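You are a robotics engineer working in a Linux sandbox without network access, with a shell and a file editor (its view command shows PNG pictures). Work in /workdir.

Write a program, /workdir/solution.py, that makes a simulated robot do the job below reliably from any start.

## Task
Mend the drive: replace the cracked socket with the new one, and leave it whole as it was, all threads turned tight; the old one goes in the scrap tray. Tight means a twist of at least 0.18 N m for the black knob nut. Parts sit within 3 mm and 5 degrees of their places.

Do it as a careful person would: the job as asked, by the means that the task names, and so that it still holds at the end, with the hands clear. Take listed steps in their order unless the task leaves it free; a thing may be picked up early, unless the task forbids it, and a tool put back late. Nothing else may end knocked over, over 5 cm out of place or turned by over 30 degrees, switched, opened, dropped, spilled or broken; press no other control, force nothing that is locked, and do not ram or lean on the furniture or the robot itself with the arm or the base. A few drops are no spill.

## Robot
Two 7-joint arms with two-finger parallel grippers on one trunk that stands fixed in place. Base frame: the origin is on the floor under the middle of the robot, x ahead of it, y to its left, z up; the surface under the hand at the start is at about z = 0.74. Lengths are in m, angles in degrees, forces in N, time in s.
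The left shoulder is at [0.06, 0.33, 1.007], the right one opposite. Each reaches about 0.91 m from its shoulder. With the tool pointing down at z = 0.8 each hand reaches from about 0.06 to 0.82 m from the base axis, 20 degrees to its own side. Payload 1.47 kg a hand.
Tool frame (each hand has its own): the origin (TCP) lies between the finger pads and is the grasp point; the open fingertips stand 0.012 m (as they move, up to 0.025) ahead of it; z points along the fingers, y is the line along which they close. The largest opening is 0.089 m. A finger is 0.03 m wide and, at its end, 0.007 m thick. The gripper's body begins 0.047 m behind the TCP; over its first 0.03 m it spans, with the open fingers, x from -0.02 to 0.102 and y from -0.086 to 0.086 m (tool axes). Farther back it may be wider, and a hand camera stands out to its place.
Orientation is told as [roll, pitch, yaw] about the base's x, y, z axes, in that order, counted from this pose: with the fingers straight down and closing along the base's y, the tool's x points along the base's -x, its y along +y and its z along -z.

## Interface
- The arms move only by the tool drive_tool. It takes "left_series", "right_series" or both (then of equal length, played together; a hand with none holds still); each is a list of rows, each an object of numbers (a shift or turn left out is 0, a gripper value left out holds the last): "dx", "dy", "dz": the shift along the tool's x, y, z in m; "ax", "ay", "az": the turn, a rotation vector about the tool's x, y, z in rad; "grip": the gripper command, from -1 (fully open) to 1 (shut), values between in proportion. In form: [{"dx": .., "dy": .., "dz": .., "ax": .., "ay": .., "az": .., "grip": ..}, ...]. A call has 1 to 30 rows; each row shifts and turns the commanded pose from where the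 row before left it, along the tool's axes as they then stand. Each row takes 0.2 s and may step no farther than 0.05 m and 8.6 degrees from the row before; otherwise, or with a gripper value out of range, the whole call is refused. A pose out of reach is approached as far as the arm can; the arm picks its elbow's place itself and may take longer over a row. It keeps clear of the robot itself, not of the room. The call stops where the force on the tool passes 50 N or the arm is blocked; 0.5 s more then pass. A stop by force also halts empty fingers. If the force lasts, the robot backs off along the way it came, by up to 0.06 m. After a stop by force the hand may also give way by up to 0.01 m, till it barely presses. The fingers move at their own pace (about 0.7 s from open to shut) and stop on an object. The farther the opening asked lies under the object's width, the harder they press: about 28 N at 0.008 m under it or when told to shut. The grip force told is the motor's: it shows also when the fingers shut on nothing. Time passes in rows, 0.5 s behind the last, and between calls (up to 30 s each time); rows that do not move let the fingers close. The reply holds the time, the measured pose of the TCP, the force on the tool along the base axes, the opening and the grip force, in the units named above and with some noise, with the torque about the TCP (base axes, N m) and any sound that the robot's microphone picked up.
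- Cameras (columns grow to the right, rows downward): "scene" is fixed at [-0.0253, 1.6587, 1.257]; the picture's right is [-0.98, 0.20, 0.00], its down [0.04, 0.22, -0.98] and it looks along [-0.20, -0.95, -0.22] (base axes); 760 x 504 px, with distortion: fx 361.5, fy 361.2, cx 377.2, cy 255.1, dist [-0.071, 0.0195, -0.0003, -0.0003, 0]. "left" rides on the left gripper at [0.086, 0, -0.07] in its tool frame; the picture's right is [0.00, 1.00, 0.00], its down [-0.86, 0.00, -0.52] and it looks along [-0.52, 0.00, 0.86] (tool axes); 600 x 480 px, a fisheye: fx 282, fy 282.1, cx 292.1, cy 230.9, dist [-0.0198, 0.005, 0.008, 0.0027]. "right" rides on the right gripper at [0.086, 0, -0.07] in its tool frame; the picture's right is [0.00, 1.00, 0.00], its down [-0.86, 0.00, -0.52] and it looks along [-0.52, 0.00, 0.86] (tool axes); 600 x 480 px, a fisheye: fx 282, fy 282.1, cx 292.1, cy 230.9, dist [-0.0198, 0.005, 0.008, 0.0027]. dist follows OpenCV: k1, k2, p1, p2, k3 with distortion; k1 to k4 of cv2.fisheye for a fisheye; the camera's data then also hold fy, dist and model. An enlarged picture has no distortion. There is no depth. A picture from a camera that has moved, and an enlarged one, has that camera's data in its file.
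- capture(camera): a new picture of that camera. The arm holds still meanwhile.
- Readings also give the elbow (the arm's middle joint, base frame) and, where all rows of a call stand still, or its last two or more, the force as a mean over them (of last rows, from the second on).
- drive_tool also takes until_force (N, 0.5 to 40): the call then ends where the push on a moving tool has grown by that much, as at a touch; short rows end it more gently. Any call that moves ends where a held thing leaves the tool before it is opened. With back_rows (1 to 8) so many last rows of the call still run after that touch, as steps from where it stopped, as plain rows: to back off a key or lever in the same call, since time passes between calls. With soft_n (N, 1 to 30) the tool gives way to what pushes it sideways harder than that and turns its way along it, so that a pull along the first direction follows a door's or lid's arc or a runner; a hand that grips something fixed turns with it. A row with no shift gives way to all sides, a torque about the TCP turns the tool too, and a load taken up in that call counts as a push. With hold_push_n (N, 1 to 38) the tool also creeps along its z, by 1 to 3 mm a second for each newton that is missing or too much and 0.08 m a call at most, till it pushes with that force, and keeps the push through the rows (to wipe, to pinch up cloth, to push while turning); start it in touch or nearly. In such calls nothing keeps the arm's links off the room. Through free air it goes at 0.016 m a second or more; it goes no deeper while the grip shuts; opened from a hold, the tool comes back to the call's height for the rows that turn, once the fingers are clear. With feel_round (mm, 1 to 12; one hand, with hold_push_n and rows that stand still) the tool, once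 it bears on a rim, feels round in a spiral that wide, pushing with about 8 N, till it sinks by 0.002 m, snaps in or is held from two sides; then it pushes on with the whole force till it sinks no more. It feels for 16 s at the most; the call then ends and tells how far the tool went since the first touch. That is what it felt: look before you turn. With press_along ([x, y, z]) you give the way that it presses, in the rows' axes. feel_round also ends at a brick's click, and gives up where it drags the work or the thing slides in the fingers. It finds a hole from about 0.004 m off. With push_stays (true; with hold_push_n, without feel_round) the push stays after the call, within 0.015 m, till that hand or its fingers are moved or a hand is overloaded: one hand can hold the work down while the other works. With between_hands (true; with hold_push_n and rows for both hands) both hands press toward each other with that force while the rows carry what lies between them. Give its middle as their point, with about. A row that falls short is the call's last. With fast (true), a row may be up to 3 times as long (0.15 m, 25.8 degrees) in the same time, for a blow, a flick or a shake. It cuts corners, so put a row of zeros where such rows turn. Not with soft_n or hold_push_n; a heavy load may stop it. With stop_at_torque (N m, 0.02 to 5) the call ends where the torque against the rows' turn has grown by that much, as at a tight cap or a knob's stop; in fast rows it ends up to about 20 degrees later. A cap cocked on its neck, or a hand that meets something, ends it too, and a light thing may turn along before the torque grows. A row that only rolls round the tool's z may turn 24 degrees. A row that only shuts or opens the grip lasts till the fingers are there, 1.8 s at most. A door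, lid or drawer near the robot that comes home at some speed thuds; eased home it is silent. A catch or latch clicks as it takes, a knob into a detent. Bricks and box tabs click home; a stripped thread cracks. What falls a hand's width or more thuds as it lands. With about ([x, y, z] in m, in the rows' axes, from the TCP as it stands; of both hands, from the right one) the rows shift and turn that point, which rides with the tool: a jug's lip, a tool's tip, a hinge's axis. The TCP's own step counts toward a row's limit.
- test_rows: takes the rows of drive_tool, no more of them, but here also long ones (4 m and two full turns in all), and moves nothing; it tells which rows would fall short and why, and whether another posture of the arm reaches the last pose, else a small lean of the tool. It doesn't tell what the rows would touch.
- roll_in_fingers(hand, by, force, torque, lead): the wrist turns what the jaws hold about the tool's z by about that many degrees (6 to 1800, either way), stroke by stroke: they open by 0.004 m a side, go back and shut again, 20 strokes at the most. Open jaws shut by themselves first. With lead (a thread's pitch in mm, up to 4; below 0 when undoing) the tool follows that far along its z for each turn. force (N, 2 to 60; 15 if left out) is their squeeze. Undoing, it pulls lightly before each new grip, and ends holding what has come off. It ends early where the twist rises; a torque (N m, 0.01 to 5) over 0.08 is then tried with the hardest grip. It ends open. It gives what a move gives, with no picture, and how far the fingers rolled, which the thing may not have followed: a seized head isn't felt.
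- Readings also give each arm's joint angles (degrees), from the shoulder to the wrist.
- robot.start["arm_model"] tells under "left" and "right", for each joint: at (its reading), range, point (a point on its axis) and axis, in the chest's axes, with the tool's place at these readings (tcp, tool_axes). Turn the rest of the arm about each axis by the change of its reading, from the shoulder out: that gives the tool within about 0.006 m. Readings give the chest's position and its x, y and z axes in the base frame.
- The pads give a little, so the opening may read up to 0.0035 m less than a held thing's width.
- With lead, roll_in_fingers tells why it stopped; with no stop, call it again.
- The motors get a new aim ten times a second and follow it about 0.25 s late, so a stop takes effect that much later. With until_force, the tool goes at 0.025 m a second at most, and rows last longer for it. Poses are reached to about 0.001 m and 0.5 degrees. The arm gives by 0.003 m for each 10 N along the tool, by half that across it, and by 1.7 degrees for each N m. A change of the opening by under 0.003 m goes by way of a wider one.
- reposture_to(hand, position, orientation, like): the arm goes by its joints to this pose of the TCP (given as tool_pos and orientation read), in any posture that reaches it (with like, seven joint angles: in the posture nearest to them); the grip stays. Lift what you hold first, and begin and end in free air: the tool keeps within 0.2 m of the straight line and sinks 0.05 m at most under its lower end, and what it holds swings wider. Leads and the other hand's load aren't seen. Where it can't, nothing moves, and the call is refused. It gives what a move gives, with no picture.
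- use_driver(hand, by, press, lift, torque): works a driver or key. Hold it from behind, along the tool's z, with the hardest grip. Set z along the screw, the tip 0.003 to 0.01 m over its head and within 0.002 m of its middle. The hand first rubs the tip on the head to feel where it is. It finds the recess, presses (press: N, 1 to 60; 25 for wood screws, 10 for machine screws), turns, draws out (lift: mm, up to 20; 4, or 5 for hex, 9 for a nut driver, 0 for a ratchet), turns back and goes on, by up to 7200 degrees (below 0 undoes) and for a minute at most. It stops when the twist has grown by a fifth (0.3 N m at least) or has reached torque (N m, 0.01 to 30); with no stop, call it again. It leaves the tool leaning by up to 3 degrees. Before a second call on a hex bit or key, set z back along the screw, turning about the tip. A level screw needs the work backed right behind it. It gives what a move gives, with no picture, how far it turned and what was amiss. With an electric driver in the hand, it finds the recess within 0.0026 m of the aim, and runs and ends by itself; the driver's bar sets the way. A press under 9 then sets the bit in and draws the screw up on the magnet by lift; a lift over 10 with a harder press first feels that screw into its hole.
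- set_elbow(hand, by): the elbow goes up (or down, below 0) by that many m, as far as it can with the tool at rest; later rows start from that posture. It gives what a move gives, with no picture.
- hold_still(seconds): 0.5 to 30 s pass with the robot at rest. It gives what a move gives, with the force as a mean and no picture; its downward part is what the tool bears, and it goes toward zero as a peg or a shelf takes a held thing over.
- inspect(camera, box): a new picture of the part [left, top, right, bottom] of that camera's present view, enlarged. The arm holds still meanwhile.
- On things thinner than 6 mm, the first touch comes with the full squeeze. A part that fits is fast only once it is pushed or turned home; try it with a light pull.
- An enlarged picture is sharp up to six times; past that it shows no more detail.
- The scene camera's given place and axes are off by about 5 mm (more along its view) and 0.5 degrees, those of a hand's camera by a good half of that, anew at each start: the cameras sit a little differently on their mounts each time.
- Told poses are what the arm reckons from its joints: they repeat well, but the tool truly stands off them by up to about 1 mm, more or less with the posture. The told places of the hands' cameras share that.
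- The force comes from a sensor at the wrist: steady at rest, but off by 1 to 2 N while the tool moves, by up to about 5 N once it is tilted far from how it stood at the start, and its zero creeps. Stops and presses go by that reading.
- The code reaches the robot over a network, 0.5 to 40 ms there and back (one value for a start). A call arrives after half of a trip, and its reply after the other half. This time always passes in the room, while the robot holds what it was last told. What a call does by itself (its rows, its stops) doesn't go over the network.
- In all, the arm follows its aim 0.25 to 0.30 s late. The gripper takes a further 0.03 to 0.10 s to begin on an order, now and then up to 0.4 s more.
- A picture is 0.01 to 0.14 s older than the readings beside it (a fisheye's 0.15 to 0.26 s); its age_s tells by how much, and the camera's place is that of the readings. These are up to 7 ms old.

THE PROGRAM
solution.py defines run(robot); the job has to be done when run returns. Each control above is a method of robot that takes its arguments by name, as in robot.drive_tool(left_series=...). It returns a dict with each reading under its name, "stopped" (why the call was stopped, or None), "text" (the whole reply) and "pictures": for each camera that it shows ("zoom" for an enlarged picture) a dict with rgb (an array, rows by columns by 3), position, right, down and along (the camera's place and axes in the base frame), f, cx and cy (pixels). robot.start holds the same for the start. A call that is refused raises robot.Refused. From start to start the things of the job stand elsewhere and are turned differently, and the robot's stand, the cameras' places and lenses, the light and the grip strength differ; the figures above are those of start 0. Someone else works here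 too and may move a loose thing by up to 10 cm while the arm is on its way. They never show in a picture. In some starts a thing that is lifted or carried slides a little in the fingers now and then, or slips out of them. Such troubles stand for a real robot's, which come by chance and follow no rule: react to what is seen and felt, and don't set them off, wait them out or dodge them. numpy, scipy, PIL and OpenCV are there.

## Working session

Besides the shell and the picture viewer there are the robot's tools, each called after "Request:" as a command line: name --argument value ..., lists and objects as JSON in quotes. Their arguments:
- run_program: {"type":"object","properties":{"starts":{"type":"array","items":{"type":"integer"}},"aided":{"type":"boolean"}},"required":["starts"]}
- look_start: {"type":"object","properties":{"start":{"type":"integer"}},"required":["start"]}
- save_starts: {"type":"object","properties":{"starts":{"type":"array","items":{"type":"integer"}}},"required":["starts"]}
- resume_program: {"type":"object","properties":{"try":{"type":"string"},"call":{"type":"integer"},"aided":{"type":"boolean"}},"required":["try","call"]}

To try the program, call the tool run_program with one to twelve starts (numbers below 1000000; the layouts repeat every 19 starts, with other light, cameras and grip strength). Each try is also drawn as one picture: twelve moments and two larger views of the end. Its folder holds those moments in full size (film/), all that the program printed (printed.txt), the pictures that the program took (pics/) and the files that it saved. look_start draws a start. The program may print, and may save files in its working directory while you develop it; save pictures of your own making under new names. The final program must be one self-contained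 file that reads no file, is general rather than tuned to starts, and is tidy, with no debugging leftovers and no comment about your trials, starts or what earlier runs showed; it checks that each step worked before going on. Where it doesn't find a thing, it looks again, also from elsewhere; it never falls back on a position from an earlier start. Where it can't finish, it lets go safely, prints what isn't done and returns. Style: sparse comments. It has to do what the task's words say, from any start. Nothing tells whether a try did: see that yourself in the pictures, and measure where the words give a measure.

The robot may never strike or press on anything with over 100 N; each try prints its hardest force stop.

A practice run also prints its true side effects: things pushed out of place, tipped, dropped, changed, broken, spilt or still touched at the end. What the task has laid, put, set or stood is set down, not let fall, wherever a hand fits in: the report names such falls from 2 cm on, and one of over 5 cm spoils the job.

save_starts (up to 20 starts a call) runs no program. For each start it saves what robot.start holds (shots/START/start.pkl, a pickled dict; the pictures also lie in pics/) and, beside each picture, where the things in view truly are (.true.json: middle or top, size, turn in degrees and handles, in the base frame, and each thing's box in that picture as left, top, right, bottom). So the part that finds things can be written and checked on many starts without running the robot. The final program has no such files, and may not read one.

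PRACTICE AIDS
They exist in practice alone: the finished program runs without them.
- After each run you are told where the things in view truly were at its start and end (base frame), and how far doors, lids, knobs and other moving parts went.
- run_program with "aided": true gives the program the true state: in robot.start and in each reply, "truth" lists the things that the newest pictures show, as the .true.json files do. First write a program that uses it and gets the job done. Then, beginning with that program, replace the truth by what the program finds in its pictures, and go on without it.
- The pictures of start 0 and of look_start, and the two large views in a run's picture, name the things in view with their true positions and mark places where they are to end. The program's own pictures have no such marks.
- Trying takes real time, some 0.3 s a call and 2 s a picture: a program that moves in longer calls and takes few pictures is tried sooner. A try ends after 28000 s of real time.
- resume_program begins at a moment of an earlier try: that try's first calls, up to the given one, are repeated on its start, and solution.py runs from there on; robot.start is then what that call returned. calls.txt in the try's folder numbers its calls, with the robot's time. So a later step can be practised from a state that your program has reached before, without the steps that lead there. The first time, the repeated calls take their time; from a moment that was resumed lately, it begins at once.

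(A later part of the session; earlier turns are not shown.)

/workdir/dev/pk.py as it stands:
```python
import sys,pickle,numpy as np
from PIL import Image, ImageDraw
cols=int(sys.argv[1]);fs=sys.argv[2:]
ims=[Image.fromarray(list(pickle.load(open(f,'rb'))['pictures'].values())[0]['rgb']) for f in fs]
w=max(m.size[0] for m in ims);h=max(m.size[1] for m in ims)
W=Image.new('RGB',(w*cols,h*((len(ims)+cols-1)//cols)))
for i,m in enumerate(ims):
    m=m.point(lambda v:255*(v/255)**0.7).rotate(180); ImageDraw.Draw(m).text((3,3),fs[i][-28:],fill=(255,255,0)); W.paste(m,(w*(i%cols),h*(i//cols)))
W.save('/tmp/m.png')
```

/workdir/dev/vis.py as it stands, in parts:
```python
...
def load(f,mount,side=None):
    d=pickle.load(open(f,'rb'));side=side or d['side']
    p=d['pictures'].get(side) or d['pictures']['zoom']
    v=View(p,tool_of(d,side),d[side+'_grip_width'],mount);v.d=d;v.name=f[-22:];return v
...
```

```bash
cd /workdir; python3 dev/pk.py 3 runs/011_start0/fA_[0-5].pkl; cp /tmp/m.png /tmp/m1.png; python3 dev/pk.py 3 runs/009_start0/mA_[0-5].pkl; cp /tmp/m.png /tmp/m2.png; ls runs/0*/*.pkl | tr '\n' ' '
```

```text
runs/002_start0/leaf.pkl runs/002_start0/leafz.pkl runs/002_start0/leafz0.pkl runs/002_start0/leafz1.pkl runs/002_start0/leafz2.pkl runs/002_start0/leafz3.pkl runs/003_start0/leafz0.pkl runs/003_start0/leafz1.pkl runs/003_start0/leafz2.pkl runs/003_start0/leafz3.pkl runs/003_start0/leafz4.pkl runs/003_start0/leafz5.pkl runs/003_start0/leafz6.pkl runs/003_start0/leafz7.pkl runs/003_start0/leafz8.pkl runs/003_start0/v0.pkl runs/003_start0/v0z.pkl runs/003_start0/v1.pkl runs/003_start0/v1z.pkl runs/003_start0/v2.pkl runs/003_start0/v2z.pkl runs/003_start0/v3.pkl runs/003_start0/v3z.pkl runs/003_start0/v4.pkl runs/003_start0/v4z.pkl runs/003_start0/v5.pkl runs/003_start0/v5z.pkl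 runs/003_start0/v6.pkl runs/003_start0/v6z.pkl runs/003_start0/v7.pkl runs/003_start0/v7z.pkl runs/004_start0/f0.pkl runs/004_start0/f15.pkl runs/004_start0/f30.pkl runs/004_start0/f45.pkl runs/004_start0/f60.pkl runs/004_start0/f75.pkl runs/004_start0/f89.pkl runs/004_start0/fz0.pkl runs/004_start0/fz15.pkl runs/004_start0/fz30.pkl runs/004_start0/fz45.pkl runs/004_start0/fz60.pkl runs/004_start0/fz75.pkl runs/004_start0/fz89.pkl runs/005_start0/a.pkl runs/005_start0/b.pkl runs/005_start0/c.pkl runs/006_start0/n0_0.pkl runs/006_start0/n0_1.pkl runs/006_start0/n0_2.pkl runs/006_start0/n0_put.pkl runs/006_start0/n0_up.pkl runs/006_start0/n1_0.pkl runs/006_start0/n1_put.pkl runs/006_start0/n1_up.pkl runs/007_start0/n0_put.pkl runs/007_start0/n0_up.pkl runs/007_start0/n1_put.pkl runs/007_start0/n1_up.pkl runs/008_start0/n0_put.pkl runs/008_start0/n0_up.pkl runs/008_start0/n1_put.pkl runs/008_start0/n1_up.pkl runs/009_start0/gA_0.pkl runs/009_start0/gA_1.pkl runs/009_start0/gA_2.pkl runs/009_start0/gA_3.pkl runs/009_start0/gA_4.pkl runs/009_start0/gA_5.pkl runs/009_start0/g_held.pkl runs/009_start0/g_put.pkl runs/009_start0/g_up.pkl runs/009_start0/gstud_0.pkl runs/009_start0/gstud_1.pkl runs/009_start0/mA_0.pkl runs/009_start0/mA_1.pkl runs/009_start0/mA_2.pkl runs/009_start0/mA_3.pkl runs/009_start0/mA_4.pkl runs/009_start0/mA_5.pkl runs/009_start0/sA_0.pkl runs/009_start0/sA_1.pkl runs/009_start0/sA_2.pkl runs/009_start0/sA_3.pkl runs/009_start0/sA_4.pkl runs/010_start0/cA_0.pkl runs/010_start0/cA_1.pkl runs/010_start0/cA_2.pkl runs/010_start0/cA_3.pkl runs/010_start0/cA_4.pkl runs/010_start0/cA_5.pkl runs/010_start0/k_put.pkl runs/010_start0/keeper_held.pkl runs/010_start0/keeper_open.pkl runs/010_start0/keeper_up.pkl runs/010_start0/mB_0.pkl runs/010_start0/mB_1.pkl runs/010_start0/mB_2.pkl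 runs/010_start0/mB_3.pkl runs/010_start0/mB_4.pkl runs/010_start0/mB_5.pkl runs/010_start0/m_put.pkl runs/010_start0/motor_held.pkl runs/010_start0/motor_high.pkl runs/010_start0/motor_open.pkl runs/010_start0/motor_up.pkl runs/010_start0/sB_0.pkl runs/010_start0/sB_1.pkl runs/010_start0/sB_2.pkl runs/010_start0/sB_3.pkl runs/010_start0/s_put.pkl runs/010_start0/spring_held.pkl runs/010_start0/spring_open.pkl runs/010_start0/spring_up.pkl runs/011_start0/c_put.pkl runs/011_start0/fA_0.pkl runs/011_start0/fA_1.pkl runs/011_start0/fA_2.pkl runs/011_start0/fA_3.pkl runs/011_start0/fA_4.pkl runs/011_start0/fA_5.pkl runs/011_start0/fB_0.pkl runs/011_start0/fB_1.pkl runs/011_start0/fB_2.pkl runs/011_start0/fB_3.pkl runs/011_start0/gB_0.pkl runs/011_start0/gB_1.pkl runs/011_start0/gB_2.pkl runs/011_start0/gB_3.pkl runs/011_start0/kB_0.pkl runs/011_start0/kB_1.pkl runs/011_start0/kB_2.pkl runs/011_start0/nB_0.pkl runs/011_start0/nB_1.pkl runs/011_start0/nB_2.pkl runs/011_start0/nB_3.pkl runs/011_start0/nB_4.pkl runs/011_start0/old_held.pkl runs/011_start0/old_open.pkl runs/011_start0/old_up.pkl runs/011_start0/tA_0.pkl runs/011_start0/tA_1.pkl runs/011_start0/tA_2.pkl runs/011_start0/tray.pkl runs/011_start0/uB_0.pkl runs/011_start0/uB_1.pkl runs/011_start0/uB_2.pkl 
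```

View /tmp/m1.png

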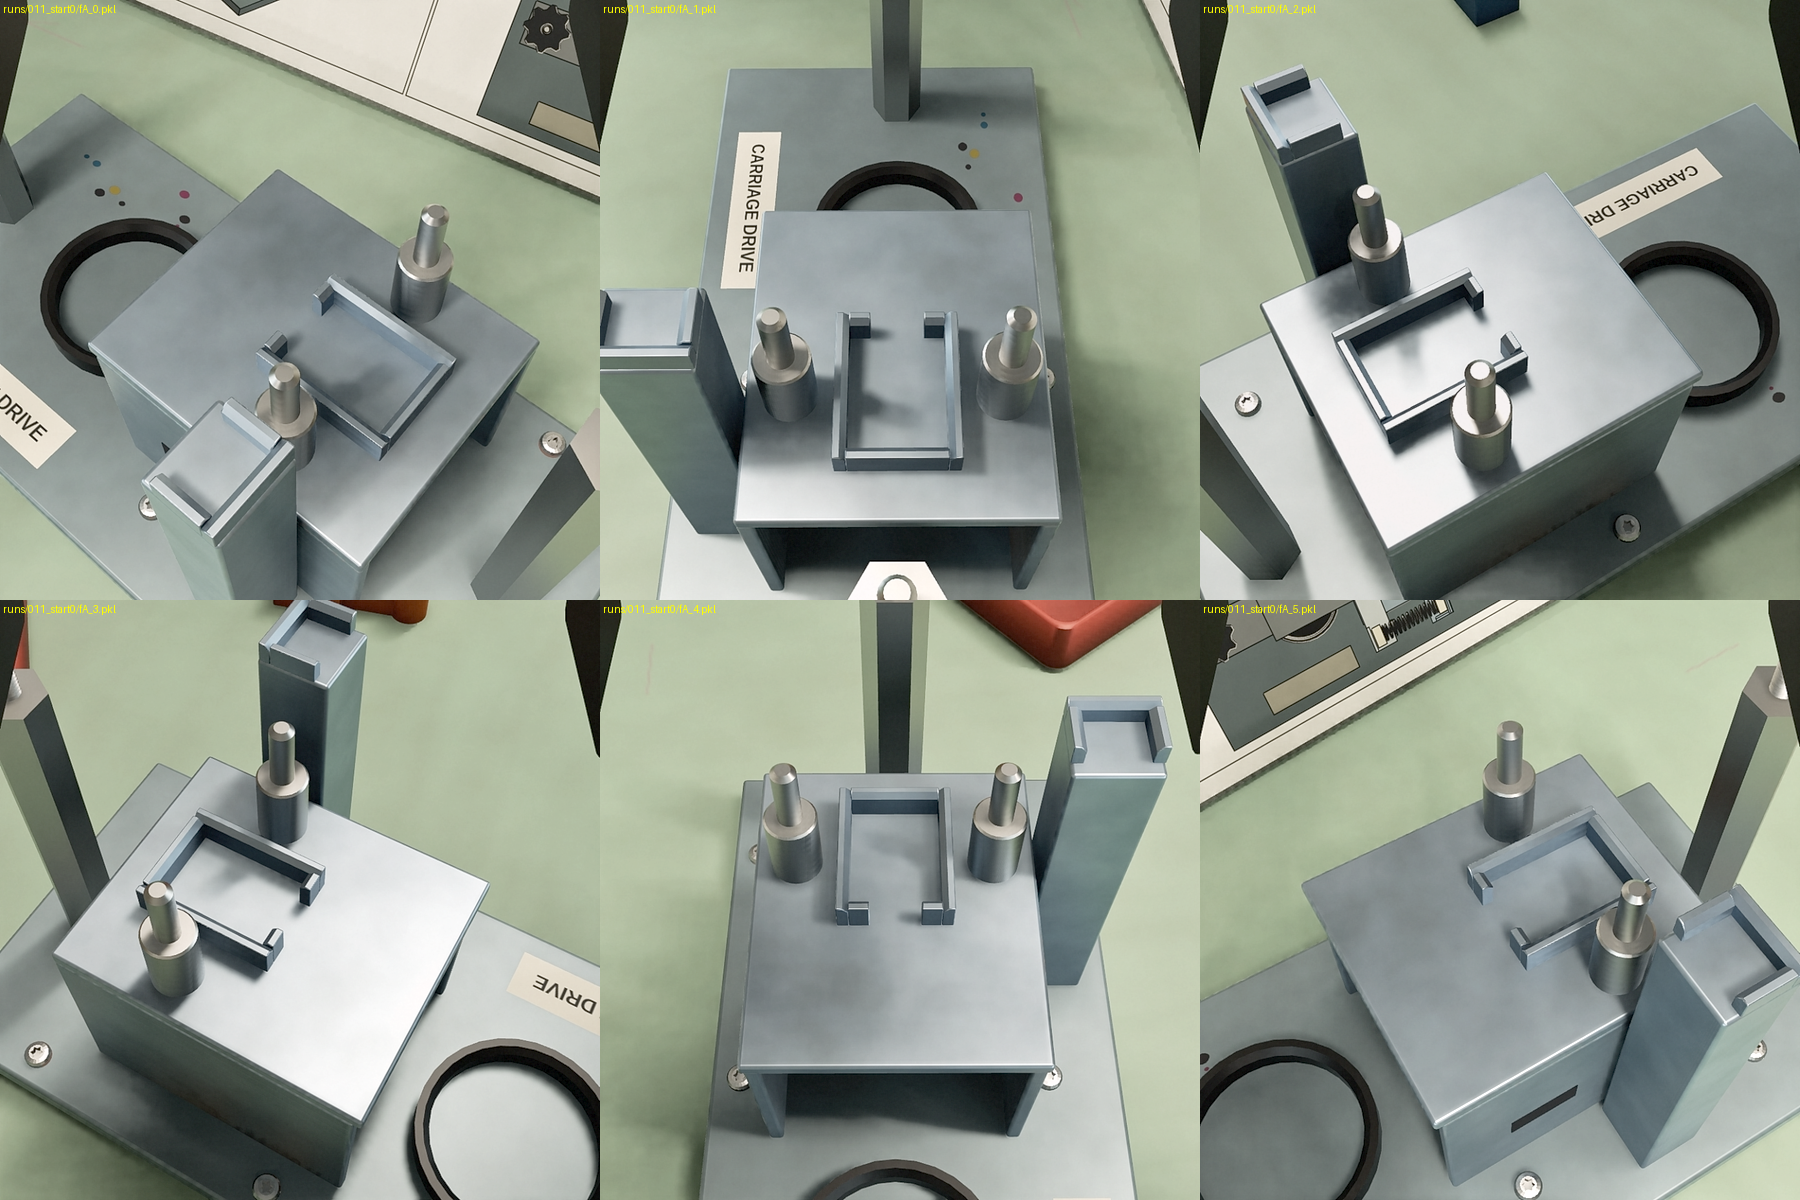

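View /tmp/m2.png

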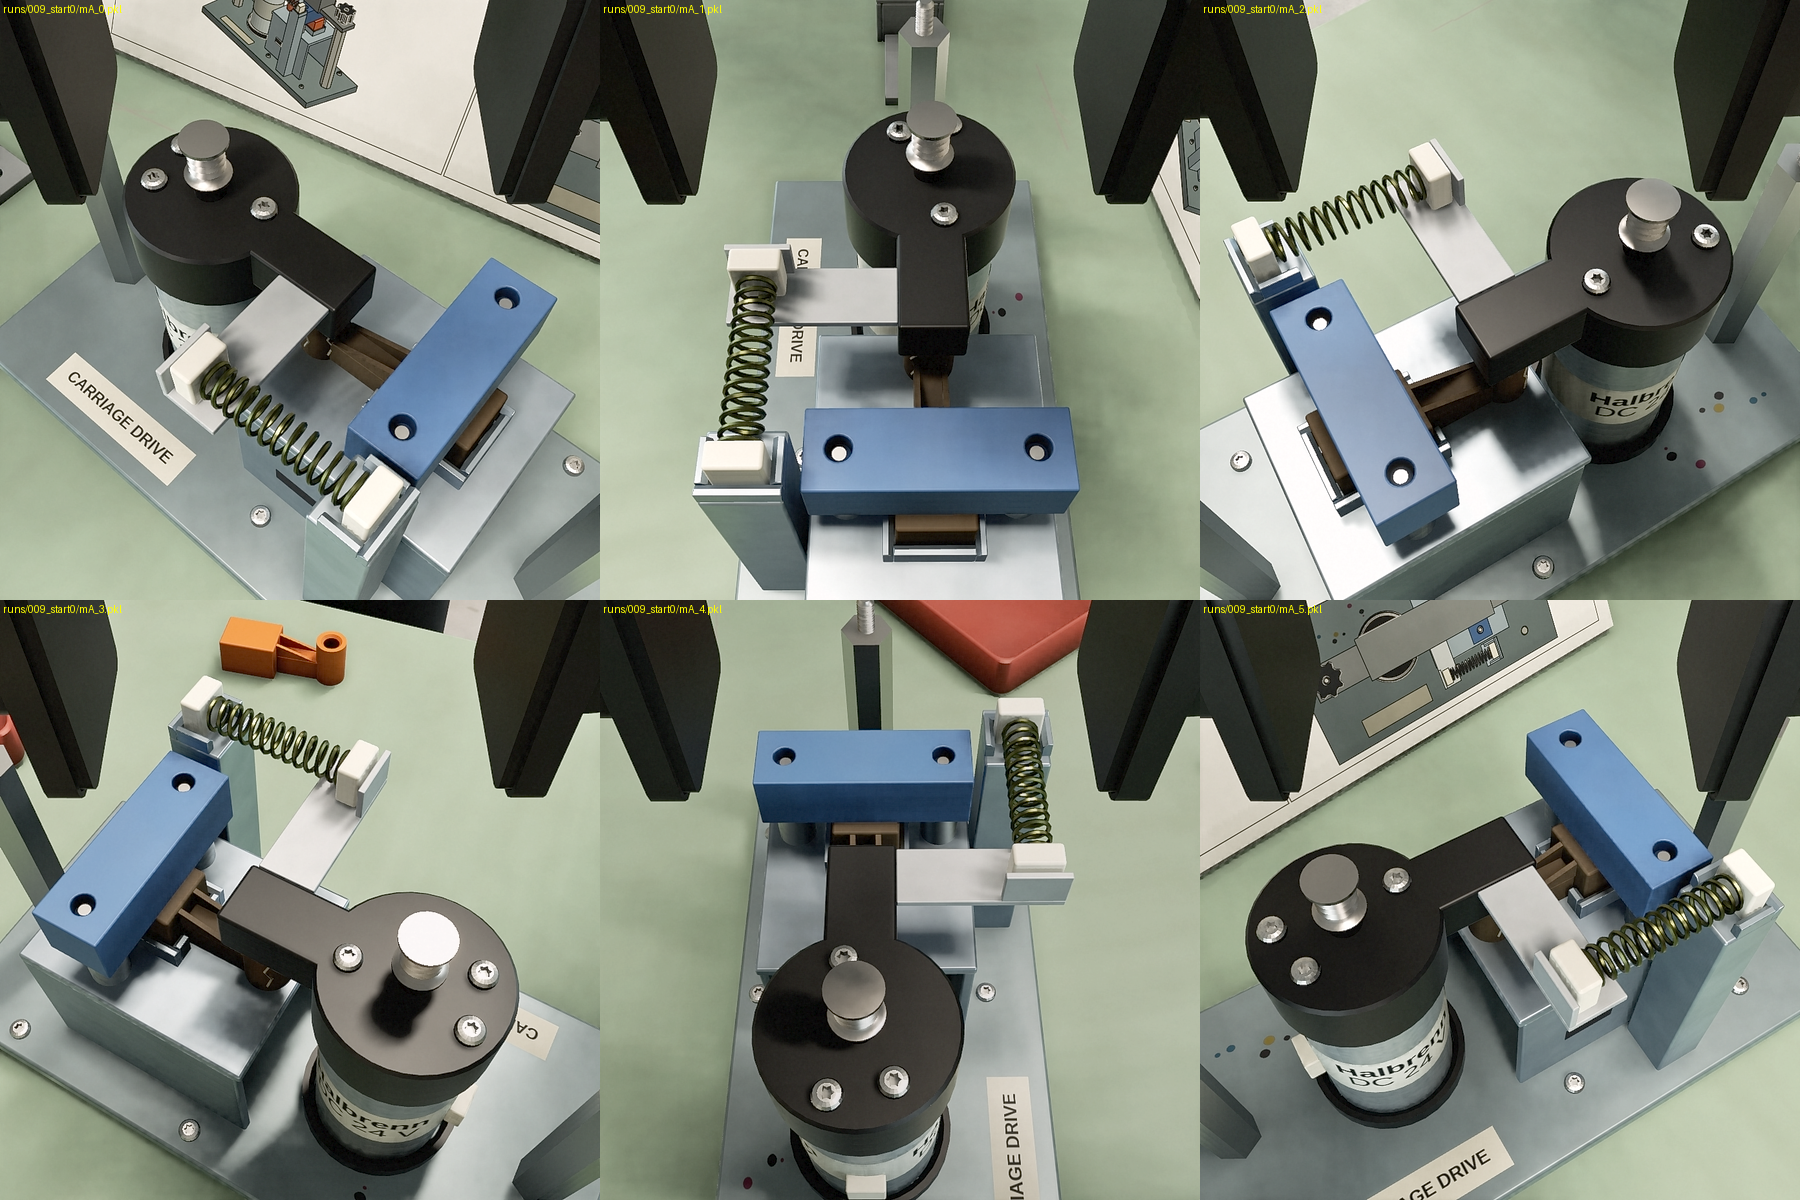

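```bash
cd /workdir; python3 - <<'E'
import json,glob,collections
S=collections.defaultdict(set)
for f in glob.glob('shots/*/pics/*.true.json'):
    d=json.load(open(f))
    L=d if isinstance(d,list) else d.get('things',d)
    for t in L:
        if 'size' in t: S[t['name']].add(tuple(t['size']))
for k,v in S.items(): print(k,sorted(v)[:6],len(v))
print(L)
E
python3 dev/pk.py 3 runs/010_start0/mB_[0-5].pkl; cp /tmp/m.png /tmp/m1.png; python3 dev/pk.py 4 runs/011_start0/nB_[0-3].pkl runs/010_start0/sB_[0-3].pkl runs/011_start0/gB_[0-3].pkl; cp /tmp/m.png /tmp/m2.png
```

```text
drive frame [(0.254, 0.123, 0.13)] 1
new socket [(0.067, 0.022, 0.024)] 1
keeper block [(0.022, 0.068, 0.02)] 1
drive motor [(0.085, 0.084, 0.128)] 1
pulley guard [(0.236, 0.037, 0.029)] 1
tension spring pack [(0.061, 0.014, 0.014)] 1
black knob nut [(0.03, 0.03, 0.02)] 1
cracked socket [(0.067, 0.022, 0.024)] 1
scrap tray [(0.128, 0.098), (0.14, 0.11, 0.025)] 2
drive leaflet [(0.42, 0.193, 0.265)] 1
[{'name': 'drive frame', 'centre': [0.539, 0.235, 0.805], 'size': [0.254, 0.123, 0.13], 'yaw': -132.0, 'tilt': 0, 'foot_top_z': [0.74, 0.87], 'box': [147, 138, 312, 301]}, {'name': 'new socket', 'centre': [0.663, 0.054, 0.752], 'size': [0.067, 0.022, 0.024], 'yaw': -25.0, 'tilt': 0, 'foot_top_z': [0.74, 0.764], 'box': [141, 261, 158, 293]}, {'name': 'keeper block', 'centre': [0.511, 0.195, 0.846], 'size': [0.022, 0.068, 0.02], 'yaw': -132.0, 'tilt': 0, 'foot_top_z': [0.836, 0.857], 'box': [179, 222, 203, 241]}, {'name': 'drive motor', 'centre': [0.552, 0.262, 0.816], 'size': [0.085, 0.084, 0.128], 'yaw': -132.0, 'tilt': 0, 'foot_top_z': [0.752, 0.88], 'box': [206, 228, 261, 283]}, {'name': 'pulley guard', 'centre': [0.543, 0.231, 0.872], 'size': [0.236, 0.037, 0.029], 'yaw': -132.0, 'tilt': 0, 'foot_top_z':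 [0.857, 0.886], 'box': [135, 202, 286, 315]}, {'name': 'tension spring pack', 'centre': [0.489, 0.243, 0.864], 'size': [0.061, 0.014, 0.014], 'yaw': -132.0, 'tilt': 0, 'foot_top_z': [0.857, 0.871], 'box': [186, 212, 236, 254]}, {'name': 'black knob nut', 'centre': [0.614, 0.308, 0.873], 'size': [0.03, 0.03, 0.02], 'yaw': -132.0, 'tilt': 0, 'foot_top_z': [0.863, 0.883], 'box': [259, 306, 282, 327]}, {'name': 'black knob nut', 'centre': [0.473, 0.153, 0.873], 'size': [0.03, 0.03, 0.02], 'yaw': -132.0, 'tilt': 0, 'foot_top_z': [0.863, 0.883], 'box': [124, 213, 149, 240]}, {'name': 'cracked socket', 'centre': [0.524, 0.209, 0.828], 'size': [0.067, 0.022, 0.024], 'yaw': -132.0, 'tilt': 0, 'foot_top_z': [0.816, 0.84], 'box': [176, 218, 216, 250]}, {'name': 'scrap tray', 'top': [0.484, -0.113, 0.744], 'size': [0.128, 0.098], 'yaw': -41.0}, {'name': 'scrap tray', 'centre': [0.484, -0.113, 0.752], 'size': [0.14, 0.11, 0.025], 'yaw': -44.0, 'tilt': 0, 'foot_top_z': [0.74, 0.765], 'box': [34, 149, 94, 241]}]
```

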